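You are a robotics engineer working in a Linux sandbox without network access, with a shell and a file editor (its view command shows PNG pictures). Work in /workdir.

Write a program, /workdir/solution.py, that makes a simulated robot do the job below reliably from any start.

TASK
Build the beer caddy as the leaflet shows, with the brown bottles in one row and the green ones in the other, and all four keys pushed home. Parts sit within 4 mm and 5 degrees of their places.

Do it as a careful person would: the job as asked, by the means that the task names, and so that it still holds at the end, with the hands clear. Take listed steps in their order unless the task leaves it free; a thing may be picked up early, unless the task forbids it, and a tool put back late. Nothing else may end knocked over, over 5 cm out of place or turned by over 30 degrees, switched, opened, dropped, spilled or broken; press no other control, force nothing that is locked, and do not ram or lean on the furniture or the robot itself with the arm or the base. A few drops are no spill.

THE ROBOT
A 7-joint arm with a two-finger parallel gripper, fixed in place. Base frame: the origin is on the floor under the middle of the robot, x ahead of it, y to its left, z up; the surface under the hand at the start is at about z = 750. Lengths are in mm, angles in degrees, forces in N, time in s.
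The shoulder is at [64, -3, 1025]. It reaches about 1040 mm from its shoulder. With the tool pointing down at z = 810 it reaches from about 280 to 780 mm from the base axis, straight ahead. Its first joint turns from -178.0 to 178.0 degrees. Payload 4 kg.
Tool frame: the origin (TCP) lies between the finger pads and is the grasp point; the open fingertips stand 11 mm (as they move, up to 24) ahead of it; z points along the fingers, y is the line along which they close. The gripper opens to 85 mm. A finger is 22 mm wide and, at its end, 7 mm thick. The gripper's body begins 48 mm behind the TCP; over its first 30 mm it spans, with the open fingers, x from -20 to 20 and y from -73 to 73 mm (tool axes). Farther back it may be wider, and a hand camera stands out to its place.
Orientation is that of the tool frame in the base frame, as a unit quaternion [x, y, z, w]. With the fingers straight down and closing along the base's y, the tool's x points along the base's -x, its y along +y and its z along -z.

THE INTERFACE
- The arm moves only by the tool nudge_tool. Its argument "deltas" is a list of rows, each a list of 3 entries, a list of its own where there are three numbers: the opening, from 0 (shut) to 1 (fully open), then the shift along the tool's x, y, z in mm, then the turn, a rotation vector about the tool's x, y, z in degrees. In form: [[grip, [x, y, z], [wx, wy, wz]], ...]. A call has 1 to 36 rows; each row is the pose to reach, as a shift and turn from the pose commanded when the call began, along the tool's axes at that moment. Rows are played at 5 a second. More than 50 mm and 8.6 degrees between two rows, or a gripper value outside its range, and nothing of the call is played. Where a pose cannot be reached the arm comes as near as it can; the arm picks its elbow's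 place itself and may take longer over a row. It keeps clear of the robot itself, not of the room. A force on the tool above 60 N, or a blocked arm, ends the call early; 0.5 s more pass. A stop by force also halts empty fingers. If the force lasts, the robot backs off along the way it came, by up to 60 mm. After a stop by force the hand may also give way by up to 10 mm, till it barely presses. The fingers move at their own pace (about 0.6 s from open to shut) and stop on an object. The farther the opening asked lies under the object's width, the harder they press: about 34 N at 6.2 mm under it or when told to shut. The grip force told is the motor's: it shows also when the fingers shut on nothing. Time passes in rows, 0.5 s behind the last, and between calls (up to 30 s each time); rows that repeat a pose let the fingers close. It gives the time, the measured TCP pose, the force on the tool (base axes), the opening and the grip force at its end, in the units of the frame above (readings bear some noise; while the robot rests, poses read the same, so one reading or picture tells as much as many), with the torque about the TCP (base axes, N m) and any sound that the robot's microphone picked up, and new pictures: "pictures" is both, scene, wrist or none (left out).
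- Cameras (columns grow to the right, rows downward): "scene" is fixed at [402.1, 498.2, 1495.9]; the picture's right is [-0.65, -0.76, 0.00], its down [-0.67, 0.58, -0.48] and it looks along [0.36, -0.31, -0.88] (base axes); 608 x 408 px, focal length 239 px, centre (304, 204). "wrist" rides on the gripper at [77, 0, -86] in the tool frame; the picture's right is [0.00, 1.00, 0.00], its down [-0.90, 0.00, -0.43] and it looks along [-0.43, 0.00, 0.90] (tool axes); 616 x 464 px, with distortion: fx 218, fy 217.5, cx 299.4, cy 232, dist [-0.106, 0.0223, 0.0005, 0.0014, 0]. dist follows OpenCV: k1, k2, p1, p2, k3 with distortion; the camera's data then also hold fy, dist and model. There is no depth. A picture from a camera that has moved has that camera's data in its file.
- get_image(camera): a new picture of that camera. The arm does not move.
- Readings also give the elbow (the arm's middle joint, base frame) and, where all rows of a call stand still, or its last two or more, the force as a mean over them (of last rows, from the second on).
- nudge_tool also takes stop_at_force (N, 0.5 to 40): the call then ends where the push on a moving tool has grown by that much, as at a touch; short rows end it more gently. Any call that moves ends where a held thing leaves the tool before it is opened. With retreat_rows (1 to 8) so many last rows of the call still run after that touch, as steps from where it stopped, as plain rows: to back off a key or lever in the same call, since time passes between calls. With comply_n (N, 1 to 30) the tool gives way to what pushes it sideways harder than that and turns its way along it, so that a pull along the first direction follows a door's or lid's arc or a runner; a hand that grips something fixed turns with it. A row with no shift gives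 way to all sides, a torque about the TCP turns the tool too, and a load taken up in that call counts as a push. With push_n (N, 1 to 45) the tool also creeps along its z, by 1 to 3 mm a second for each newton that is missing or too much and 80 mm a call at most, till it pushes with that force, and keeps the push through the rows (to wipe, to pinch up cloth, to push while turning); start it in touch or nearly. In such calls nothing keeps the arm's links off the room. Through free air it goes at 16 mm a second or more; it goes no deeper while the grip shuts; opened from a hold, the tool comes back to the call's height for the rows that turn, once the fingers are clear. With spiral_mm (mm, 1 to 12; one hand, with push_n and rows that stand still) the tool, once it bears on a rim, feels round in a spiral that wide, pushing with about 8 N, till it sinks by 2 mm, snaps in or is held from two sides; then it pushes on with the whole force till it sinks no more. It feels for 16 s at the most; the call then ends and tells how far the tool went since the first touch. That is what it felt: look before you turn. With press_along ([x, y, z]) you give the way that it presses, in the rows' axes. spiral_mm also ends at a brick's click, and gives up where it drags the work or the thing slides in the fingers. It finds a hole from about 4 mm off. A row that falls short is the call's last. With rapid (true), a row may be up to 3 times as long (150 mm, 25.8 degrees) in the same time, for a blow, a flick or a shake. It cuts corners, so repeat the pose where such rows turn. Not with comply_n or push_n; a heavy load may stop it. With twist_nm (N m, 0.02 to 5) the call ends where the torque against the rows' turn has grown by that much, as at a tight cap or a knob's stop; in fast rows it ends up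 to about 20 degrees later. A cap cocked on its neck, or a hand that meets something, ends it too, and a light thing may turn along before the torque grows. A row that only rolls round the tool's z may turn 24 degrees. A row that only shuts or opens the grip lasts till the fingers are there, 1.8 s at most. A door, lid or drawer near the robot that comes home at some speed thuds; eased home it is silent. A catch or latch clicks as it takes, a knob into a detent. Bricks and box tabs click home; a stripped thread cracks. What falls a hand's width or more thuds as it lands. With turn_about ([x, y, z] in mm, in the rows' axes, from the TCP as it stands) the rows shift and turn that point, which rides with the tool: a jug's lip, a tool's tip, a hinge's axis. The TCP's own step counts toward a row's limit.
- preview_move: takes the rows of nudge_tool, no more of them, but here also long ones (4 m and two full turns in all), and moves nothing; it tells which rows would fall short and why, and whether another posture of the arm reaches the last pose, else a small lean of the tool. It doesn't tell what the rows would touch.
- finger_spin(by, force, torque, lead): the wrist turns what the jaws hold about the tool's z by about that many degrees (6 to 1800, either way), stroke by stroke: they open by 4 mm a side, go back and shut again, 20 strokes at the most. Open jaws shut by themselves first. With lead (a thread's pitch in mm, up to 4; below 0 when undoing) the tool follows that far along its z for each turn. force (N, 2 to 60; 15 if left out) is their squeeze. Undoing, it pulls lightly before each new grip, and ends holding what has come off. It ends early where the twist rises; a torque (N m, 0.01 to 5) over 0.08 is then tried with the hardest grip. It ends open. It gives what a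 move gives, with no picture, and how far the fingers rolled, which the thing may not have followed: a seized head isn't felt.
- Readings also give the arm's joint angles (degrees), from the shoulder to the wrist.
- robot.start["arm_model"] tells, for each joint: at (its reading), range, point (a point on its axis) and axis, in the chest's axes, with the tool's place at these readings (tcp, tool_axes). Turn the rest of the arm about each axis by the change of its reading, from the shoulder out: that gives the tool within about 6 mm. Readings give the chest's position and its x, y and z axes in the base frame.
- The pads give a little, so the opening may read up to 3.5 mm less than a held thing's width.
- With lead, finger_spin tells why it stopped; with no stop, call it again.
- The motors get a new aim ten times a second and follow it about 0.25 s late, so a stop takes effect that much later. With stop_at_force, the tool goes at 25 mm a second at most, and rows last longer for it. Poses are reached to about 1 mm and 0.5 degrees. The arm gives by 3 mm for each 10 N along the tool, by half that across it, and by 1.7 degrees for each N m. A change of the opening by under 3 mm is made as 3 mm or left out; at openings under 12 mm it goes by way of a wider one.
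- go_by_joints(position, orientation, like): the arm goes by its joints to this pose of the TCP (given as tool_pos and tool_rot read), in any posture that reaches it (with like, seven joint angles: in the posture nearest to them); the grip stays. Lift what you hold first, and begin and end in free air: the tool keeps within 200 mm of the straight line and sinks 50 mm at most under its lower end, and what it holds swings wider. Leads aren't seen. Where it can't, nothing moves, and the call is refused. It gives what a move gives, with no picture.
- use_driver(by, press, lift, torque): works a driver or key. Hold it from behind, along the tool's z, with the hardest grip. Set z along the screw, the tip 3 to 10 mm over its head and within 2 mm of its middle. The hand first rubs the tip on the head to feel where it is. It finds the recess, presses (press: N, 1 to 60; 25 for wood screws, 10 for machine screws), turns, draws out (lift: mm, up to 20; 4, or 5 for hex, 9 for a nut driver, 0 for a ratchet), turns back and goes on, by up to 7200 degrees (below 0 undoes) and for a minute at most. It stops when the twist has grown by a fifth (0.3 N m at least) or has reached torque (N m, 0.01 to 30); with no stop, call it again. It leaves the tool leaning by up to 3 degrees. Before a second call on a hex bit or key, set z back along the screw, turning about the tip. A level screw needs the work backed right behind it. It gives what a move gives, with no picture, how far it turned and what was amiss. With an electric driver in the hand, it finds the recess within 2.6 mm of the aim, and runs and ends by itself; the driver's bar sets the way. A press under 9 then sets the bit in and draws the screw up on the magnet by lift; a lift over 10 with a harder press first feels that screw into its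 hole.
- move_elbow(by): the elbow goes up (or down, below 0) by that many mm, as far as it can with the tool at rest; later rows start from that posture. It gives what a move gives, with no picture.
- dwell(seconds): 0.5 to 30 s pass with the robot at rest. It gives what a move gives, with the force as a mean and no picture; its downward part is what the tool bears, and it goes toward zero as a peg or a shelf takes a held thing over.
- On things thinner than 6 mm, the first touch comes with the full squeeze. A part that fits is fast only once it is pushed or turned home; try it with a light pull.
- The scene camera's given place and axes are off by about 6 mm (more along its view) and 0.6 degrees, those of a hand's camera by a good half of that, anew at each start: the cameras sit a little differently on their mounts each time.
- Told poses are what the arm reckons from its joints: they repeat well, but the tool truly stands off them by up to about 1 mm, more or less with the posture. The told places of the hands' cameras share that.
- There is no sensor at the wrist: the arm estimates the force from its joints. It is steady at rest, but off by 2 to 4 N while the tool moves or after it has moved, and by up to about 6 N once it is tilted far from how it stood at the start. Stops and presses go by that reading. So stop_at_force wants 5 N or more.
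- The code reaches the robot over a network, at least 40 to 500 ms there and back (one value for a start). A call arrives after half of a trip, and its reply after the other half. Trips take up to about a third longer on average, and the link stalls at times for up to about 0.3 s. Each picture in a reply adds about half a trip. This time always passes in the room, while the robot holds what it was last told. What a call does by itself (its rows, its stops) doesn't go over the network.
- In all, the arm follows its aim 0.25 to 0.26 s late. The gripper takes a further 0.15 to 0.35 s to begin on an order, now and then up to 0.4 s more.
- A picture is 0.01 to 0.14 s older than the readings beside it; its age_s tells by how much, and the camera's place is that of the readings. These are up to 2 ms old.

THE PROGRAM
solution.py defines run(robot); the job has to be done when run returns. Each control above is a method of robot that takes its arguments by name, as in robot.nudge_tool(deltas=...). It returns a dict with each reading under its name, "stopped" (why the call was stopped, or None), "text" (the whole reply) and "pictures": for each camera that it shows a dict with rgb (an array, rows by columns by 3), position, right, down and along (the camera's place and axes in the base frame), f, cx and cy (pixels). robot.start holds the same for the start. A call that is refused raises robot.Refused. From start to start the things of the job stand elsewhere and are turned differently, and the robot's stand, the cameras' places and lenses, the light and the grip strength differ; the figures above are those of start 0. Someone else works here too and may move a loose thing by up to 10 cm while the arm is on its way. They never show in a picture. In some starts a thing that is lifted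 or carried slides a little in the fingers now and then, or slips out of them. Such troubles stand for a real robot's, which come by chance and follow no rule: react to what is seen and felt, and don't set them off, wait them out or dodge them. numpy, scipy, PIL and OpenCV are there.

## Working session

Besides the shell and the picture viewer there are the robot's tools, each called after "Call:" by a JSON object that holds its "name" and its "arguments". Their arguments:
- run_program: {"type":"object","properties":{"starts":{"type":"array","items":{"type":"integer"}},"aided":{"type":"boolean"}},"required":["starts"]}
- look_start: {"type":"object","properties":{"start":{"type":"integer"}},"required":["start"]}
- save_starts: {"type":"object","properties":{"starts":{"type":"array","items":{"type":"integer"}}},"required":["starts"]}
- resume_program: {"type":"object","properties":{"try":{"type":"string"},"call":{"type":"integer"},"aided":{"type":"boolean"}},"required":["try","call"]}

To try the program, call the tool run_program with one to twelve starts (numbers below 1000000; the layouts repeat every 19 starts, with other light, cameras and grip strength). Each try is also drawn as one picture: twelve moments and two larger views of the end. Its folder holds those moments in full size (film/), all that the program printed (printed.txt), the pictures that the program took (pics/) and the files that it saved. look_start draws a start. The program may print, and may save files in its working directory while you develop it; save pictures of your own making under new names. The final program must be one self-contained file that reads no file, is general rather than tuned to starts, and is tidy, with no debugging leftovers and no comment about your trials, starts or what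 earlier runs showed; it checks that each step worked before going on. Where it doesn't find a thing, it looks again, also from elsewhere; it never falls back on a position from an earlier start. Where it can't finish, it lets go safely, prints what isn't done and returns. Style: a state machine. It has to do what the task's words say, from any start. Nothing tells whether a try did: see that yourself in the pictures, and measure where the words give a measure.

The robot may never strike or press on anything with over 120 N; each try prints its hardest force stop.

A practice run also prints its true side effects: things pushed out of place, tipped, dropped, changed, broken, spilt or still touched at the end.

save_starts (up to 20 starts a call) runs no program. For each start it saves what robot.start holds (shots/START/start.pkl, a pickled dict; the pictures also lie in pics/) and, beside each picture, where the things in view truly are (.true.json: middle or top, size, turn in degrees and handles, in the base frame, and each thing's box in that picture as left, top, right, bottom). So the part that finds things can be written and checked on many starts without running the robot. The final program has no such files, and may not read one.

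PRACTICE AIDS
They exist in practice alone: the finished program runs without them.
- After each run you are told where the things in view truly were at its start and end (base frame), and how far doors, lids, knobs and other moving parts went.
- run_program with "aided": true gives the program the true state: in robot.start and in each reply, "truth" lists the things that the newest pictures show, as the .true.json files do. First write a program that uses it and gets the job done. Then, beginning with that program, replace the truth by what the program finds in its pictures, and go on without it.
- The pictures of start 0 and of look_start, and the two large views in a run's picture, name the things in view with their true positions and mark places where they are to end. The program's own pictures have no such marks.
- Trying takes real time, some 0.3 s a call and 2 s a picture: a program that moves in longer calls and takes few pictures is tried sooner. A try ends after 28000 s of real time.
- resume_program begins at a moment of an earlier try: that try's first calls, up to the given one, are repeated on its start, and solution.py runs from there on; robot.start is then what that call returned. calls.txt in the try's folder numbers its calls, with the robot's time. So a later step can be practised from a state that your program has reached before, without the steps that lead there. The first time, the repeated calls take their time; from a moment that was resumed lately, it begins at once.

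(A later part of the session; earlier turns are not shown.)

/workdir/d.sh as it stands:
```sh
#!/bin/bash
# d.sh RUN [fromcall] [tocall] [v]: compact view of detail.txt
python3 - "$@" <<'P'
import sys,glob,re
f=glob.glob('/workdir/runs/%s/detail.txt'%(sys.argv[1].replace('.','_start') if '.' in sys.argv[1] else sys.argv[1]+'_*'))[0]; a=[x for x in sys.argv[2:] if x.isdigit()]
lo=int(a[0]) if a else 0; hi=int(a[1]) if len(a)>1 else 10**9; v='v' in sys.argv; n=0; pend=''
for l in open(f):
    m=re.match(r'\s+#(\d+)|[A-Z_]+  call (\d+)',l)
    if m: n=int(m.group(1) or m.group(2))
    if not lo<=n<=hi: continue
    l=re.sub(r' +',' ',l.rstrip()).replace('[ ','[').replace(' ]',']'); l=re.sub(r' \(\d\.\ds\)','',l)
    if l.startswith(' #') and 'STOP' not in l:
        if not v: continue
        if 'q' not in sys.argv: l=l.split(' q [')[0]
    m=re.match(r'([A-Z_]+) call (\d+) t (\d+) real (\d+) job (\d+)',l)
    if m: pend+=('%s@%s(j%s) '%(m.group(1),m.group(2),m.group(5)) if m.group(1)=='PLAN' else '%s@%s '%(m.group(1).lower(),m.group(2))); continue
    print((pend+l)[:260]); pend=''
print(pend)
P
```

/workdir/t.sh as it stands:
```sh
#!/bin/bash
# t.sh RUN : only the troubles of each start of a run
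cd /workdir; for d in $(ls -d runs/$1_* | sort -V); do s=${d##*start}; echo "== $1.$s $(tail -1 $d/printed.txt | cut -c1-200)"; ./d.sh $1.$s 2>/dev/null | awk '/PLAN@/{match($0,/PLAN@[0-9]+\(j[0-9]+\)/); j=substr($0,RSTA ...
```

```bash
cd /workdir && cat show.py | head -50; cat t65.py; cat src/d_kinds.py
```

```text
exec(open('/workdir/dev.py').read())
# show.py RUN idx[:view] ... [s=scale] [c=cols] [raw] [full]
run=glob.glob('/workdir/runs/%s'%(sys.argv[1].replace('.','_start') if '.' in sys.argv[1] else sys.argv[1]+'_*'))[0]; L=pickle.load(open(run+'/log.pkl','rb')); opt=dict(a.split('=') for a in sys.argv[2:] if '=' in a); ims=[]
_PICS={}
def logview(r,j,run=run):
    n,tool,op=r['views'][j]; cam=Camera(); cam.mount,cam.gains=r['mount'],r['gains']
    if run not in _PICS: _PICS[run]=[(f[:-5],np.array(json.load(open(f))['position'])) for f in sorted(glob.glob(run+'/pics/*_wrist.json'))]
    eye=carry(tool,NOMINAL[:3,3]); f=min(_PICS[run],key=lambda p:norm(p[1]-(r['told'][j] if 'told' in r else eye)))[0]
    v=loadview(f,cam,op); v.tool=tool; v.file=f; return v
if __name__=='__main__':
  for a in [a for a in sys.argv[2:] if a[0].isdigit()]:
    r=L[int(a.split(':')[0])]; th=[(globals()[n],T) for n,T in r['things'] if n not in('PEDESTAL','LEAFLET')]
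    for j in ([int(a.split(':')[1])] if ':' in a else range(len(r['views']))):
        v=logview(r,j); crop=(0,0,616,464)
        if 'full' not in sys.argv:
            P=v.pixels(carry(th[0][1],th[0][0].corners)); pad=int(opt.get('pad',25)); lo=np.clip(P.min(0)-pad,0,(600,450)); hi=np.clip(P.max(0)+pad,16,(616,464)); crop=(*lo,*hi)
        if 'crop' in opt: crop=eval(opt['crop'])
        if 'raw' in sys.argv or 'both' in sys.argv: ims.append(overlay(v,[],s=int(opt.get('s',2)),crop=crop))
        if 'raw' not in sys.argv: ims.append(overlay(v,th,s=int(opt.get('s',2)),crop=crop))
  tile(ims,int(opt.get('c',3)))
# best grasp clearances of strayed things in a saved state: t65.py RUN CALL_state
exec(open('st.py').read()); NAME={id(v):n for n,v in globals().items() if isinstance(v,Shape)}
def report(w,th,n=4):
    G,kind,res=th.pose,th.kind,[]; print('==',kind.name,th.middle,'x',G[:3,0],'z',G[:3,2]); way=lift_way(kind,G)
    for i,g in enumerate(kind.grasps):
        for sp in kind.symmetries:
            T=G@sp@g.hold
            if T[2,2]>0.05: continue
            P=carry(T,hand_points(g.opening)); d=[(min(s.distance(carry(inv(B),P)).min(),99),NAME[id(s)]) for s,B in w.bodies([th]) if norm(carry(B,s.centre)-T[:3,3])<s.radius+200]+[(P[:,2].min()-TABLE,'table')]
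            res.append((min(d)[0],i,g.width,g.opening,'lean',int(np.degrees(np.arccos(-T[2,2]))),'room',int(reach_room([T])),int(reach_room([T@shift(z=-50)]+[W@sp@g.hold for W in way[::-1]])),carry(sp@g.hold,(0,0,fingertip(g.width))).round(),[(float(round(a,1)),n) for a,n in sorted(d)[:2]]))
    for r in sorted([r for r in res if r[7]>2],key=lambda r:-r[0])[:n]: print('  ',*r[1:])
if 't65' in sys.argv[0]:
    for run,name in zip(sys.argv[1::2],sys.argv[2::2]):
        w=state(run,name).world
        for th in w.panels():
            if th.strayed and tilt_of(th.pose)>10: report(w,th)


# ---------------------------------------------------------------- kinds of parts, and the world

class Kind:
    """A sort of part: its shape, points (colour, points) by which it is known, and the turns that leave it the same."""

    def __init__(self, name, shape, marks, spins=(0, 180)):
        self.name, self.shape, self.marks = name, shape, marks
        self.symmetries = [turn(z=spin) for spin in spins]
        self.grasps = []


def bottle_kind(name, glass, cap):
    body = np.vstack([circle(r, z, 6) for r, z in ((23, 8), (23, 55), (23, 100), (14, 130), (9, 160), (9, 178))])
    return Kind(name, BOTTLE, [(glass, body), (cap, circle(10, 190, 8))], range(0, 360, 15))


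def panel_kind(name, shape, colour):
    points = box(*[np.linspace(low + 4, high - 4, count) for low, high, count in zip(shape.low, shape.high, (11, 2, 5))])
    points = np.unique(points * (1, shape is HANDLE, 1) + 0.0, axis=0)
    return Kind(name, shape, [(colour, points[shape.distance(points) < -1])])


floor_kind = Kind("floor", FLOOR, [])
end_kind = panel_kind("end", END, "timber")
side_kind = panel_kind("side", SIDE, "paint")
long_kind = panel_kind("long divider", LONG, "pale")
short_kind = panel_kind("short divider", SHORT, "pale")
handle_kind = panel_kind("handle", HANDLE, "walnut")
key_kind = Kind("key", KEY, [("orange", box((-4, 4), (-7, 7), (26, 40)))])
brown_kind = bottle_kind("brown bottle", "amber", "gold")
green_kind = bottle_kind("green bottle", "pale ale", "white")
BOTTLES = (brown_kind, green_kind)
SLATS = (side_kind, long_kind, short_kind)
handle_kind.symmetries += [spin @ shift(z=16) @ turn(x=180) for spin in handle_kind.symmetries]

RACK_SLOTS = ([(short_kind, shift(x, RACK_PITCH)) for x in (-80, 80)]
              + [(kind, shift(y=-RACK_PITCH * row))
                 for row, kind in enumerate((long_kind, side_kind, side_kind, end_kind, end_kind))])
HANDLE_REST = shift(z=12)


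class Grasp:
    """The tool's pose in a part's frame, given by the middle of the fingertips when the part rests as `rest` says.
    A rough one serves for stopovers only. `tight` is the least clearance that will do, if not the usual one, and
    `carried` what the grasp turns into when the part is lifted."""

    def __init__(self, tip, heading, pitch, width, cost, gap=8.0, rough=False, rest=np.eye(4), tight=None):
        self.hold = inv(rest) @ hand_pose(tip, heading, pitch) @ shift(z=-fingertip(width))
        self.width, self.cost, self.rough, self.tight, self.carried = width, cost, rough, tight, self
        self.opening = int(min(width + 2 * gap, 85))

    def depth(self, shape):
        """How far the part reaches in between the pads, where 5 mm of their width bear on it."""
        back = np.arange(0.5, 24)
        pads = box((self.width / 2 - 0.3, 0.3 - self.width / 2), np.arange(-10.5, 11), fingertip(self.width) - back)[:, (1, 0, 2)]
        borne = (shape.distance(carry(self.hold, pads)) < 0).reshape(2, -1, len(back)).sum(1) >= 5
        return np.max(back * borne, 1).min()


def edge_grasps(z, width, xs, gap=8.0):
    """Grasps of a panel's top edge. From the first of the places along it, the camera sees the panel's corners best."""
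    return [Grasp((x, 0, z), 0, pitch, width, abs(x - xs[0]) / 20 + abs(pitch) / 12, gap) for x in xs for pitch in PITCHES]


def fallen_grasps(shape):
    """Rough grasps of a side or divider: of its faces from all round, and from edge to edge as it lies flat. With the
    leaning ones of those, it can be stood on end."""
    (half, skin_depth, height), grasps = shape.high, []
    for u, v in itertools.product((-1, -0.5, 0, 0.5, 1), (-1, 0, 1)):
        out = np.trunc([u, v])
        swings = ((), (0, 25, -25), (0, 22, -22, 45, -45))[np.count_nonzero(out)]
        for swing, (depth, gap, cost) in itertools.product(swings, ((12, 8, 1.0), (1, 4, 2.5))):
            pitch = np.arctan2(-out[0], out[1]) + np.radians(swing)
            tip = u * (half - 9) + depth * np.sin(pitch), 0, height / 2 + v * (height / 2 - 9) - depth * np.cos(pitch)
            grasps.append(Grasp(tip, 0, np.degrees(pitch), 2 * skin_depth, cost + abs(u) / 2, gap, True, tight=1.2))
    for way, x, lean, below, gap in itertools.product((1, -1), np.linspace(7 - half, half - 7, int(half / 6)), (0, 18, 33, 47, 60),
                                                      (4, -0.8, -2.5), (6, 2.5) if height < 80 else [6]):
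        sin, cos = np.sin(np.radians(lean)), np.cos(np.radians(lean))
        tip = x - way * 11 * cos * bool(lean), -height / 2, 11 * sin - skin_depth - below
        cost = 1.5 + 5 * ramp(below, 0, -2.5) + (below < 0) + (6 - gap) / 2 + abs(x) / 50 + lean / 45
        if shape.distance(box((x - 4, x, x + 4), [0], (3, height - 3))).max() < 0:
            grasps.append(Grasp(tip, 90 - 90 * way, -lean, height, cost, gap, True, turn(x=90), 0.1))
    return grasps


def taper_grasps():
    """Rough grasps across the taper of a fallen end. They work as hinges: once lifted, the end hangs nearly upright."""
    grasps = []
    for (z, width), way, pitch, below in itertools.product(((222, 72), (240, 65)), (1, -1), (20, 0, -18, -36), (2, -1, -3)):
        tip = 0, -z, 11 * abs(np.sin(np.radians(pitch))) - 6 - below
        grasps.append(Grasp(tip, -90 * way, pitch, width, 2.5 - below / 2 - way / 2, 6, True, turn(x=90), 0.1))
        grasps[-1].carried = Grasp((0, 0, z - 8), -90 * way, pitch + 15 * way, width, 0, 6)
    return grasps


def key_grasps():
    """Grasps across either side of the head: in its middle, and keeping off the planes of one face and of the shoulder.
    Rough ones take a key that stands on its head or lies in a tight spot, across or from end to end."""
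    grasps = []

    def add(tip, lean, width, cost, rest, gap=6.0, rough=False):
        pair = [Grasp(tip, 180, lean, width, cost, gap, rough, rest), Grasp(tip, 0, -lean, width, cost + 0.2, gap, rough, rest)]
        depth = pair[0].depth(KEY)
        for grasp in pair if depth > 3 else ():
            grasp.cost += 4 * ramp(depth, 7.5, 3)
            grasps.append(grasp)

    for upright, width, half in ((np.eye(4), 22, 7), (turn(z=90), 14, 11)):
        for lean in (0, 15, 25, 32, 40, 50, 60, 70, 80, 90):
            sin, cos = np.sin(np.radians(lean)), np.cos(np.radians(lean))
            add((2.5 - half + 11 * cos, 0, 24.5 + 11 * sin), lean, width, 0.6, upright)
            if lean < 45:
                add((-7 * sin, 0, 33 - 7 * cos), lean, width, 0.0, upright)
        for lean in (125, 140, 160, 180):
            sin, cos = np.sin(np.radians(lean)), np.cos(np.radians(lean))
            add((2.5 - half - 11 * cos, 0, 41.5 - 11 * sin), lean, width, 1.5, upright, rough=True)
        for above, gap in itertools.product((2.5, 9.5 if half == 7 else 12.5), (6, 3.5)):
            cost = 2 + (6 - gap) / 2 + above / 8
            for lean, z in itertools.product((70, 90, 110), (26, 33, 40)):
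                out = above - half + 11 * abs(np.cos(np.radians(lean)))
                add((out, 0, z), lean, width, cost + abs(z - 33) / 10, upright, gap, True)
            for lean in (0, 15, -15):
                across = turn(z=90) @ turn(y=-90) @ shift(z=-22) @ upright
                add((0, 0, above - half + 11 * abs(np.sin(np.radians(lean)))), lean, 44, cost + 1, across, gap, True)
    return grasps


PITCHES = (0, 12, -12, 24, -24, 36, -36)
floor_kind.grasps = [Grasp((x + 12 * way * np.sin(np.radians(pitch)), 0, 10), 90 - 90 * way, pitch, 60, abs(pitch) / 15)
                     for x in (-117, 117) for way in (1, -1) for pitch in PITCHES]
end_kind.grasps = [Grasp((x + 19 * np.sin(np.radians(pitch)), 0, z - 19 * np.cos(np.radians(pitch))), 0, pitch, 12,
                         abs(pitch) / 15 + cost) for x, z, cost in ((0, 249, 0), (-13, 255, 1), (13, 255, 1)) for pitch in PITCHES]
end_kind.grasps += taper_grasps()
side_kind.grasps = edge_grasps(52, 9, (62, 0)) + fallen_grasps(SIDE)
long_kind.grasps = edge_grasps(41, 6, (0, 15, -15)) + fallen_grasps(LONG)
short_kind.grasps = edge_grasps(38, 6, (-19, 19), 5.0) + fallen_grasps(SHORT)
BEHIND_MIDDLE = [Grasp((-28 + pitch / 5, 0, z), 0, pitch, 22, cost + abs(pitch - 24) / 5, tight=tight) for pitch in (0, 12, 18, 24, 30)
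                 for z, cost, tight in ((-1, 0, None), (1.5 + 11 * np.sin(np.radians(pitch)), 5, 1.0))]
NEAR_TIP = [Grasp((-70, 0, -1), heading, 0, 22, cost) for heading, cost in ((0, 0), (180, 0.5))]
handle_kind.grasps = BEHIND_MIDDLE + NEAR_TIP + [
    Grasp((x, y, z), 0, 0, width, 1 + abs(x) / 40, 4, True, rest, 1.0)
    for x in (0, 30, -30, 60, -60) for y, z, width, rest in ((0, 5, 22, np.eye(4)), (-8, 3, 16, turn(x=90)))]
key_kind.grasps = key_grasps()
BY_THE_NECK = [Grasp((14 * np.sin(np.radians(pitch)), 0, 176 - 14 * np.cos(np.radians(pitch))), 0, pitch, 28, cost, 12)
               for pitch, cost in ((12, 0), (0, 0.6), (24, 0.8), (36, 1.8), (-12, 3))]
brown_kind.grasps = green_kind.grasps = BY_THE_NECK + [
    Grasp((-12 * np.sin(np.radians(lean)), 0, 78 - 12 * np.cos(np.radians(lean))), 0, -lean, 55, 3, 12)
    for lean in (60, 75, 90, 105, 120)]


class Thing:
    """A part and where it is; once built in, `seat` is its pose on the caddy's floor. A panel or handle that has left
    its place in the rack or on the tray has `strayed`."""

    def __init__(self, kind, pose):
        self.kind, self.shape, self.pose, self.seat, self.strayed = kind, kind.shape, pose, None, False

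    @property
    def middle(self):
        return carry(self.pose, self.shape.centre)


def swayed(seat, sway):
    """A seat on the caddy's floor, when the handle and its keys stand `sway` off the middle."""
    return shift(x=sway) @ seat if seat[2, 3] > 200 else seat


class World:
    """What is known of the table. `doubts` are the spots at which a part was looked or felt for in vain."""

    def __init__(self):
        self.rack = self.tray = self.leaflet = self.floor = self.site = self.table = None
        self.things, self.doubts, self.sway = [], [], 0.0

    def fixtures(self):
        found = [(RACK, self.rack), (TRAY, self.tray), (LEAFLET, self.leaflet), (PEDESTAL, np.eye(4))]
        return [(shape, T) for shape, T in found if T is not None]

    def bodies(self, without=()):
        return self.fixtures() + [(t.shape, t.pose) for t in self.things if t not in without]

    def loose(self, kind=None):
        return [t for t in self.things if t.seat is None and kind in (None, t.kind)]

    def small(self):
        """The loose bottles and keys."""
        return [t for t in self.loose() if t.kind in BOTTLES + (key_kind,)]

    def panels(self):
        """The loose panels, and the handle if it is loose."""
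        return [t for t in self.loose() if t not in self.small()]

    def built(self, kind=None):
        return [t for t in self.things if t.seat is not None and kind in (None, t.kind)]

    def doubted(self, point, radius=12.0):
        return sum(norm(point - spot) < radius for spot in self.doubts)

    def astray(self):
        """Whether the bare floor has yet to be taken to the site."""
        return len(self.built()) == 1 and bool(apart(FLOOR, self.floor.pose, self.site) > 10)

    def set_caddy(self, pose, sway=None):
        self.sway = self.sway if sway is None else sway
        for thing in self.built():
            thing.pose = pose @ swayed(thing.seat, self.sway)

    def ground(self, point):
        """The height of the table or board under a point."""
        for shape, T in ((RACK, self.rack), (TRAY, self.tray)):
            if T is not None:
                local = carry(inv(T), point)[:2]
                if np.all((local > shape.low[:2]) & (local < shape.high[:2])):
                    return TABLE + BOARD
        return TABLE

    def lowered(self, shape, pose):
        """The pose, shifted till the shape just touches the ground."""
        return raised(pose, max(self.ground(corner) - corner[2] for corner in carry(pose, shape.corners)))
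```

```bash
cd /workdir && ./t.sh 033 14 | cut -c1-170
```

```text
== 033.76 END job 15 calls 848 t 2368 real 3185
PLAN@139(j2) floor key: key at [380.6 -474.7 772.] tilt 0 g8 -> [115.4 0. 4.]
      #155 STOP {'heard': 'thud'} [0. -0.9 -0.9]
     TROUBLE dropped
     recover@156 rise@158 survey@158  UNEXPECTED wedge key [424.0, -164.0, 765.0] yaw 98.0 tilt 90 off 73
PLAN@317(j5) side: side at [540.8 -204.9 798.] tilt 0 g0 -> [0. -67.5 35.]
      UNEXPECTED caddy side [588.0, 93.0, 867.0] yaw 79.0 tilt 4 off 4
     TROUBLE the part does not go in
      UNEXPECTED caddy side [589.0, 96.0, 913.0] yaw 80.0 tilt 0 off 5
     insert@359  UNEXPECTED caddy side [589.0, 96.0, 870.0] yaw 79.0 tilt 0 off 4
      UNEXPECTED caddy side [589.0, 95.0, 870.0] yaw 79.0 tilt 0 off 5
     TROUBLE the part does not go in
     recover@378 carry@379  UNEXPECTED caddy side [611.0, 92.0, 940.0] yaw 79.0 tilt 1 off 5
      UNEXPECTED caddy side [563.0, -110.0, 953.0] yaw 33.0 tilt 4 off 5
      UNEXPECTED caddy side [542.0, -204.0, 858.0] yaw -5.0 tilt 0 off 5
== 033.77 END job 14 calls 596 t 1511 real 2373
PLAN@366(j10) brown bottle: brown bottle at [405.5 337.4 853.5] tilt 0 g0 -> [-65.6 33. 2
     TROUBLE dropped
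     recover@377 carry@378  UNEXPECTED amber ale bottle [408.0, 338.0, 873.0] yaw -75.0 tilt 0 off 25
PLAN@453(j13) green bottle: green bottle at [529. 446.9 853.5] tilt 0 g0 -> [-65.6 -33. 2
      #462 STOP {'heard': 'thud'} [-0.2 0.6 0.3]
      #463 STOP {'heard': 'crash'} [-0.2 1. 0.5]
     TROUBLE dropped
PLAN@508(j14) None
     TROUBLE no way to take a green bottle
PLAN@525(j14) None
     TROUBLE no way to take a green bottle
PLAN@542(j14) None
     TROUBLE no way to take a green bottle
PLAN@559(j14) None
== 033.78 END job 19 calls 777 t 1898 real 2607
PLAN@44(j0) end: end at [503.7 -442.7 892.] tilt 0 g16 -> [102. 0. 0.]
     carry@52  UNEXPECTED caddy end [411.0, 30.0, 1027.0] yaw -87.0 tilt 2 off 5
PLAN@226(j4) side: side at [500.5 -354.8 798.] tilt 0 g0 -> [0. 67.5 35.]
     approach@239 align@240  UNEXPECTED caddy side [377.0, -53.0, 909.0] yaw 91.0 tilt 4 off 6
PLAN@470(j11) brown bottle: brown bottle at [379.9 499.7 845.5] tilt 0 g0 -> [0. 33. 26.]
     carry@479  UNEXPECTED amber ale bottle [390.0, -40.0, 1150.0] yaw -9.0 tilt 0 off 5
PLAN@554(j14) green bottle: green bottle at [594. 394.9 853.5] tilt 0 g0 -> [0. -33. 26.]
     TROUBLE dropped
PLAN@611(j15) handle into one end: handle at [479.7 220.9 778.] tilt 0 g6 -> [102. 0. 238
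     TROUBLE dropped
     recover@622 rise@624 survey@624  UNEXPECTED caddy handle [480.0, 221.0, 778.0] yaw 0.0 tilt 0 off 12
== 033.79 END job 19 calls 853 t 2121 real 2896
PLAN@55(j0) slide the floor: floor at [611.1 6.8 763.] tilt 0 g21 -> [520. 17.6 750.]
      #61 STOP stopped in row 8: the force on the tool changed by as much a [-0.8 -0.8 4.]
     TROUBLE the hand touched something
     recover@61 rise@62 survey@62  UNEXPECTED caddy floor [664.0, -31.0, 763.0] yaw -172.0 tilt 0 off 65
PLAN@79(j0) slide the floor: floor at [665.5 -30.3 763.] tilt 0 g7 -> [520. 17.6 750.]
     inspect@79 pick@79  UNEXPECTED wedge key [479.0, -500.0, 757.0] yaw 134.0 tilt 90 off 185
PLAN@127(j1) end: end at [564.2 -405.5 892.] tilt 0 g2 -> [-102. 0. 0.]
     carry@134  UNEXPECTED caddy end [626.0, 128.0, 1005.0] yaw -102.0 tilt 5 off 28
      UNEXPECTED caddy end [549.0, 175.0, 918.0] yaw -100.0 tilt 1 off 27
     seat@148  UNEXPECTED caddy floor [522.0, 16.0, 763.0] yaw 81.0 tilt 0 off 6
      UNEXPECTED caddy end [506.0, -85.0, 884.0] yaw -99.0 tilt 0 off 6
      UNEXPECTED caddy end [542.0, 129.0, 884.0] yaw -99.0 tilt 2 off 4
      UNEXPECTED caddy end [541.0, 122.0, 884.0] yaw -99.0 tilt 3 off 5
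     release@160 verify@162  UNEXPECTED caddy end [542.0, 128.0, 884.0] yaw -99.0 tilt 0 off 12
== 033.80 END job 19 calls 733 t 1803 real 2479
PLAN@142(j3) floor key: key at [354.4 128.2 782.] tilt 0 g8 -> [-115.4 0. 4.]
      UNEXPECTED caddy end [447.0, 19.0, 884.0] yaw -90.0 tilt 4 off 10
PLAN@206(j5) side: side at [479.7 -439.5 798.] tilt 0 g0 -> [0. -67.5 35.]
     carry@215  UNEXPECTED caddy side [605.0, -199.0, 916.0] yaw 76.0 tilt 4 off 6
     TROUBLE the side has slid too far in the fingers
PLAN@290(j6) long divider: long divider at [477.1 -351.7 790.5] tilt 0 g7 -> [0. 0. 21.]
     carry@299  UNEXPECTED long divider [461.0, -219.0, 1098.0] yaw 61.0 tilt 4 off 5
      UNEXPECTED long divider [448.0, -94.0, 1060.0] yaw 110.0 tilt 2 off 7
PLAN@323(j7) short divider: short divider at [556.1 -305.8 788.] tilt 0 g0 -> [34. 0. 36
     carry@332  UNEXPECTED short divider [537.0, -136.0, 937.0] yaw -95.0 tilt 9 off 4
PLAN@381(j9) brown bottle: brown bottle at [329.3 255.6 853.5] tilt 0 g0 -> [65.6 33. 26
     carry@389  UNEXPECTED amber ale bottle [407.0, -64.0, 1146.0] yaw 122.0 tilt 2 off 4
PLAN@482(j13) green bottle: green bottle at [474.3 337.9 853.5] tilt 0 g0 -> [-65.6 -33. 
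      #493 STOP {'heard': 'thud'} [-0.9 2.4 -1.]
== 033.81 END job 19 calls 905 t 2409 real 3227
PLAN@30(j0) slide the floor: floor at [541. -52.9 763.] tilt 0 g0 -> [445. -48.9 750.]
      UNEXPECTED caddy floor [495.0, -12.0, 763.0] yaw -20.0 tilt 0 off 62
     TROUBLE the floor is not where it was
PLAN@388(j10) brown bottle: brown bottle at [455.8 300.4 853.5] tilt 0 g0 -> [-65.6 33. 2
     TROUBLE dropped
PLAN@445(j11) brown bottle: brown bottle at [324.6 297.6 853.5] tilt 0 g0 -> [0. 33. 26.]
     carry@453  UNEXPECTED amber ale bottle [399.0, -46.0, 1151.0] yaw 108.0 tilt 3 off 5
PLAN@523(j14) green bottle: green bottle at [585.6 377. 853.5] tilt 0 g0 -> [0. -33. 26.]
      #533 STOP {'heard': 'thud'} [0.2 -0.3 -0.6]
     TROUBLE dropped
PLAN@639(j15) handle into one end: handle at [480.3 221.7 778.] tilt 0 g6 -> [102. 0. 238
     TROUBLE dropped
     recover@651 rise@653 survey@653  UNEXPECTED caddy handle [461.0, 212.0, 787.0] yaw 5.0 tilt 22 off 31
PLAN@819(j18) handle key: key at [330.3 524.5 772.] tilt 0 g0 -> [115.4 0. 232.]
== 033.82 END job 18 calls 847 t 2524 real 3438
PLAN@44(j0) end: end at [505.7 -492.6 892.] tilt 0 g18 -> [102. 0. 0.]
     seat@63  UNEXPECTED caddy floor [470.0, -112.0, 763.0] yaw 90.0 tilt 0 off 10
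PLAN@146(j3) floor key: key at [469.6 91.3 780.] tilt 0 g12 -> [-115.4 0. 4.]
      #163 STOP {'heard': 'thud'} [-0.3 -0.1 1.]
     TROUBLE dropped
     recover@164 rise@166 survey@166  UNEXPECTED wedge key [553.0, -281.0, 760.0] yaw 91.0 tilt 87 off 53
PLAN@182(j3) None
     TROUBLE no way to take a key
PLAN@394(j9) brown bottle: brown bottle at [615.8 239.2 853.5] tilt 0 g0 -> [65.6 33. 26
     TROUBLE dropped
PLAN@557(j14) green bottle: green bottle at [621.9 348.3 853.5] tilt 0 g0 -> [0. -33. 26.
     TROUBLE dropped
PLAN@613(j15) handle into one end: handle at [480.5 171. 778.] tilt 0 g6 -> [102. 0. 238.
      #624 STOP {'heard': 'thud'} [-1.2 -0.9 0.8]
== 033.83 END job 19 calls 811 t 2053 real 2746
PLAN@359(j9) brown bottle: brown bottle at [430.3 499.8 845.5] tilt 0 g0 -> [65.6 33. 26
      #370 STOP {'heard': 'thud'} [-0.4 -1.4 -1.3]
     TROUBLE dropped
     recover@371 rise@373 survey@373  UNEXPECTED amber ale bottle [442.0, 581.0, 778.0] yaw -38.0 tilt 90 off 107
PLAN@421(j10) brown bottle: brown bottle at [636.2 288.9 853.5] tilt 0 g0 -> [-65.6 33. 2
     TROUBLE dropped
PLAN@563(j13) green bottle: green bottle at [402.6 383.9 853.5] tilt 0 g0 -> [-65.6 -33. 
     TROUBLE dropped
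PLAN@598(j14) green bottle: green bottle at [631.4 361.5 853.5] tilt 0 g0 -> [0. -33. 26.
     TROUBLE dropped
== 033.84 END job 19 calls 698 t 1670 real 2293
PLAN@419(j12) green bottle: green bottle at [375.3 376.1 853.5] tilt 0 g0 -> [65.6 -33. 2
     TROUBLE dropped
PLAN@509(j15) handle into one end: handle at [480.4 220.3 778.] tilt 0 g6 -> [102. 0. 238
     TROUBLE dropped
     recover@520 rise@522 survey@522  UNEXPECTED caddy handle [480.0, 221.0, 778.0] yaw 0.0 tilt 0 off 11
== 033.85 END job 11 calls 494 t 1371 real 1984
PLAN@314(j9) brown bottle: brown bottle at [459.8 392.1 853.5] tilt 0 g0 -> [65.6 33. 26
      #324 STOP {'heard': 'thud'} [-0.5 -1.8 0.2]
     TROUBLE dropped
     recover@325 rise@327 survey@327  UNEXPECTED amber ale bottle [519.0, 416.0, 786.0] yaw -42.0 tilt 90 off 93
PLAN@400(j11) None
     TROUBLE no way to take a brown bottle
PLAN@417(j11) None
     TROUBLE no way to take a brown bottle
PLAN@434(j11) None
     TROUBLE no way to take a brown bottle
PLAN@451(j11) None
     TROUBLE no way to take a brown bottle
PLAN@468(j11) None
     TROUBLE no way to take a brown bottle
```

```bash
cd /workdir && ./d.sh 033.76 317 400 | cut -c1-260; echo; ./d.sh 033.80 206 230 | cut -c1-260; echo; ./d.sh 033.79 127 166 | cut -c1-260
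```

```text
PLAN@317(j5)  plan side: side at [540.8 -204.9 798.] tilt 0 g0 -> [0. -67.5 35.]
inspect@317 pick@317  [84] refit pic 321 side d [-3.5 0.3 -0.] sh 0.92 n 126 T-est [2.8 -1.1 0.] yaw 0.0 tilt 0/0.0
carry@326  [86] slide pic 328 still y 0.0 sh 0.88 n 63 T-est [-2.4 0.3 -0.5] yaw 0.1 tilt 0/0.1
 [87] slide pic 330 still y 0.6 sh 0.81 n 63 T-est [-2.6 0.3 -0.1] yaw -0.1 tilt 0/0.4
approach@330 align@331  [88] slide pic 332 still y 1.1 sh 0.82 n 63 T-est [-2.7 -0.4 0.5] yaw -0.4 tilt 0/0.1
 [89] hold pic 332 xzp [-0.1 -0.1 -0.1] cad [-0.1 -0.6 -0. -0. 0.] sh 0.90 n 107 sup 0.80 T-est [-2.9 -0.5 0.4] yaw -0.4 tilt 0/0.1 | T-est [-0.7 -0. 0.]
insert@332  [90] hold pic 339 xzp [0.1 0. 0.] cad [-0.4 0.1 0.1 0. 0.] sh 0.90 n 107 sup 0.79 T-est [-3.2 -1. -0.] yaw -0.3 tilt 0/0.1 | T-est [-0.2 -0.1 -0.1]
 [91] hold pic 343 xzp [0. 0. -0.] cad [0.6 0.3 0.1 0. 0.] sh 0.88 n 105 sup 0.81 T-est [-3.5 -0.1 -0.4] yaw -0.3 tilt 0/0.2 | T-est [-0.8 -0.4 -0.1]
 [92] hold pic 347 xzp [-0. 0. -0.] cad [-0.2 -0.2 0.2 -0. 0.] sh 0.88 n 105 sup 0.80 T-est [-2.7 -0.6 0.3] yaw -0.3 tilt 0/0.2 | T-est [-0.6 -0.2 -0.2]
 UNEXPECTED caddy side [588.0, 93.0, 867.0] yaw 79.0 tilt 4 off 4
 [93] hold pic 351 xzp [0. 0. -0.] cad [0.4 0.1 0.2 -0. 0.] sh 0.66 n 78 sup 0.77 T-est [-1.5 -0.7 -3.6] yaw -0.3 tilt 4/0.1 | T-est [-1. -0.3 -0.2]
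TROUBLE the part does not go in
recover@351 carry@352  [94] slide pic 353 still y 0.7 sh 0.75 n 63 T-est [-1.7 0.2 -3.5] yaw -0.3 tilt 4/0.2
 [95] slide pic 355 still y 0.6 sh 0.74 n 63 T-est [-1.6 0.2 -3.2] yaw -0.2 tilt 4/0.1
approach@355 align@356  [96] slide pic 357 SLID [0. -0.5 -3.] y 0.8 sh 0.86 n 63 T-est [-3.4 -0.1 -0.5] yaw -0.3 tilt 4/3.1
 [97] hold pic 357 xzp [-1. -0.3 -0.5] cad [-0.3 -0. 0.2 -0. 0.] sh 0.88 n 107 sup 0.82 T-est [-4.7 -0.4 -0.1] yaw -0.3 tilt 4/3.6 | T-est [-0.7 -0.3 -0.2]
 UNEXPECTED caddy side [589.0, 96.0, 913.0] yaw 80.0 tilt 0 off 5
 [98] slide pic 359 still y 0.7 sh 0.85 n 63 T-est [-4.9 -0. -0.7] yaw 0.6 tilt 0/0.1
 [99] hold pic 359 xzp [0.1 0.1 -0.1] cad [-0. 0. 0.3 0. 0.] sh 0.94 n 114 sup 0.83 T-est [-4.9 -0. -0.4] yaw 0.5 tilt 0/0.1 | T-est [-0.7 -0.3 -0.3]
insert@359  UNEXPECTED caddy side [589.0, 96.0, 870.0] yaw 79.0 tilt 0 off 4
 [100] hold pic 366 xzp [-0. 0.1 -0.] cad [-0.1 -0.1 0.1 -0. 0.] sh 0.92 n 111 sup 0.76 T-est [-4.4 -0.5 -0.4] yaw -0.1 tilt 0/0.2 | T-est [-0.6 -0.2 -0.1]
 [101] hold pic 370 xzp [-0. 0. -0.] cad [-0.4 -0. 0. -0. 0.] sh 0.89 n 108 sup 0.78 T-est [-4.4 -0.1 -0.2] yaw -0.2 tilt 0/0.1 | T-est [-0.2 -0.2 -0.]
 UNEXPECTED caddy side [589.0, 95.0, 870.0] yaw 79.0 tilt 0 off 5
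 [102] hold pic 374 xzp [0. 0.1 -0.] cad [0.2 -0.1 0. 0. 0.] sh 0.92 n 111 sup 0.77 T-est [-4.7 0.1 -0.5] yaw -0.2 tilt 0/0.1 | T-est [0.5 0.1 -0.]
 [103] hold pic 378 xzp [0. 0.1 -0.1] cad [-0.8 -1.2 0.4 -0.3 0.] sh 0.90 n 109 sup 0.77 T-est [-4.5 -0.7 0.2] yaw 0.1 tilt 0/0.2 | T-est [-0.5 -0.1 -0.4]
TROUBLE the part does not go in
recover@378 carry@379  UNEXPECTED caddy side [611.0, 92.0, 940.0] yaw 79.0 tilt 1 off 5
 [104] slide pic 380 still y 0.6 sh 0.85 n 63 T-est [-4.8 -0.5 -0.] yaw -0.2 tilt 1/0.2
 UNEXPECTED caddy side [563.0, -110.0, 953.0] yaw 33.0 tilt 4 off 5
 [105] slide pic 382 still y 0.4 sh 0.90 n 63 T-est [-4.8 0.5 0.3] yaw -0.3 tilt 4/3.8
 UNEXPECTED caddy side [542.0, -204.0, 858.0] yaw -5.0 tilt 0 off 5
 [106] slide pic 384 still y 0.2 sh 0.84 n 63 T-est [-4.8 -0.2 0.3] yaw -0.3 tilt 0/0.1
approach@384 align@385  UNEXPECTED caddy side [542.0, -205.0, 832.0] yaw -5.0 tilt 0 off 5
 [107] slide pic 386 still y -0.4 sh 0.92 n 63 T-est [-4.9 1. 0.2] yaw -0.2 tilt 0/0.1
 [108] hold pic 386 xzp [0.4 1.5 -0.2] cad [0.7 0.6 0.3 -0.1 0.] sh 0.88 n 107 sup 0.75 T-est [-4.6 1.2 1.9] yaw -0.4 tilt 0/0.2 | T-est [-1.2 -0.8 -0.3]
insert@386 seat@391  touch beyond 1.9
release@395 survey@397 

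PLAN@206(j5)  plan side: side at [479.7 -439.5 798.] tilt 0 g0 -> [0. -67.5 35.]
inspect@206 pick@206  [56] refit pic 210 side d [-0.1 0.7 -0.1] sh 0.99 n 133 T-est [-0.6 0.8 0.] yaw 0.6 tilt 0/0.0
carry@215  UNEXPECTED caddy side [605.0, -199.0, 916.0] yaw 76.0 tilt 4 off 6
 [58] slide pic 217 SLID [-0.2 1.3 -5.6] y 0.1 sh 0.78 n 64 T-est [0.3 -1.3 2.6] yaw 0.5 tilt 4/5.5
 [59] slide pic 219 still y -0.2 sh 0.83 n 64 T-est [-0.1 -0.9 1.9] yaw -0.1 tilt 2/0.3
approach@219 align@220  [60] slide pic 221 still y -0.2 sh 0.84 n 64 T-est [-0.9 -1. 1.8] yaw -0.1 tilt 2/0.3
 [61] hold pic 221 xzp [0.1 -0.7 0.1] cad [-0. -0.3 -0.4 0.1 0.] sh 0.93 n 112 sup 0.84 T-est [-0.8 -1. 1.] yaw -0.1 tilt 2/0.4 | T-est [0.8 1. 0.4]
TROUBLE the side has slid too far in the fingers
recover@221 carry@222  [62] slide pic 223 still y -0.1 sh 0.83 n 64 T-est [-0.7 -1.3 1.4] yaw -0.1 tilt 2/0.3
 [63] slide pic 226 still y -0.5 sh 0.85 n 64 T-est [-0.2 -0.8 1.1] yaw 0.3 tilt 2/1.2
 [64] slide pic 228 still y -0.2 sh 0.83 n 64 T-est [-0.4 -0.5 1.1] yaw -0.2 tilt 1/0.1
approach@228 align@229  [65] slide pic 230 still y -0.1 sh 0.88 n 64 T-est [-0.2 -0.9 2.1] yaw -0.2 tilt 1/0.1
 [66] hold pic 230 xzp [0.6 0.4 0.2] cad [0.6 -0.1 -0.2 -0.2 0.] sh 0.93 n 113 sup 0.83 T-est [0.5 -0.8 2.3] yaw -0.2 tilt 1/0.2 | T-est [0.2 1.1 0.2]
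insert@230 

PLAN@127(j1)  plan end: end at [564.2 -405.5 892.] tilt 0 g2 -> [-102. 0. 0.]
inspect@127 pick@127  [34] refit pic 129 end d [-0.9 0.5 -0.2] sh 0.82 n 173 T-est [-0.3 -0. 0.] yaw -0.2 tilt 0/0.0
carry@134  UNEXPECTED caddy end [626.0, 128.0, 1005.0] yaw -102.0 tilt 5 off 28
 [36] slide pic 137 still y 1.2 sh 0.65 n 96 T-est [-0.4 0.7 -27.8] yaw -0.9 tilt 5/4.9
 UNEXPECTED caddy end [549.0, 175.0, 918.0] yaw -100.0 tilt 1 off 27
 [37] slide pic 139 SLID [-7.2 25.1 0.9] y 0.3 sh 0.84 n 96 T-est [0.3 0.9 -1.4] yaw -0.5 tilt 1/1.2
 [38] slide pic 141 still y 0.3 sh 0.81 n 96 T-est [-0.3 1.2 -0.9] yaw 0.1 tilt 1/0.2
approach@141 align@142  [39] slide pic 143 still y 0.1 sh 0.81 n 96 T-est [-0.5 1.7 -2.] yaw 0.3 tilt 1/0.3
 [40] hold pic 143 xzp [-0.2 -0.2 -0.] cad [-0. 0.4 0.7 0.1 0.] sh 0.87 n 209 sup 0.86 T-est [-0.8 1.4 -2.2] yaw 0.3 tilt 1/0.1 | T-est [0.5 -0.6 -0.7]
insert@143  touch beyond -1.7
seat@148  UNEXPECTED caddy floor [522.0, 16.0, 763.0] yaw 81.0 tilt 0 off 6
 UNEXPECTED caddy end [506.0, -85.0, 884.0] yaw -99.0 tilt 0 off 6
 [41] hold pic 150 xzp [0.6 0.1 0.3] cad [5.5 -0. 0.6 0.3 0.] sh 0.42 n 101 sup 0.87 T-est [-0.2 -2.4 0.1] yaw 0.2 tilt 2/0.0 | T-est [0.1 -0.8 -0.6]
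 [42] hold pic 154 xzp [0. -0.2 0.2] cad [0.2 0.6 0.6 0.1 0.] sh 0.33 n 78 sup 0.87 T-est [-0.6 -3. -1.3] yaw -0.3 tilt 2/0.1 | T-est [-0.2 -0.4 -0.6]
 [43] hold pic 156 xzp [-0.1 -0.3 0.2] cad [0.1 -0.2 0.6 -0.3 0.] sh 0.35 n 85 sup 0.86 T-est [-0.2 -3.4 -1.3] yaw -0.4 tilt 2/0.4 | T-est [-0.4 -0.2 -0.6]
 UNEXPECTED caddy end [542.0, 129.0, 884.0] yaw -99.0 tilt 2 off 4
 [44] hold pic 158 xzp [-0.1 -0.3 0.3] cad [0.2 0.3 0.7 -0.2 0.] sh 0.37 n 88 sup 0.86 T-est [-0.5 -4.1 -1.2] yaw 0.2 tilt 2/0.3 | T-est [0.5 -0.4 -0.7]
 UNEXPECTED caddy end [541.0, 122.0, 884.0] yaw -99.0 tilt 3 off 5
 [45] hold pic 160 xzp [-0.4 -0.3 0.1] cad [0.3 -0. 0.8 -0.1 0.] sh 0.43 n 103 sup 0.86 T-est [-0.1 -5.3 -1.] yaw 0.2 tilt 3/0.2 | T-est [0.2 -0.4 -0.8]
release@160 verify@162  UNEXPECTED caddy end [542.0, 128.0, 884.0] yaw -99.0 tilt 0 off 12
 [46] seat pic 163 d [-13.4 -0.6 -0.7 -0.2 0.2 0.6] cad [-0. -0.2 0.3 0. 0.] sh 0.78 n 350 err 3.36 T-est [-0.9 1.1 0.4] yaw -0.3 tilt 0/0.3
 [47] seat pic 167 d [-13.5 -0.2 0.2 0.3 0. 0.5] cad [0.1 -0.1 -0. 0. 0.] sh 0.83 n 1213 err 3.37 T-est [-0.5 1. -0.2] yaw -0.2 tilt 0/0.3
```

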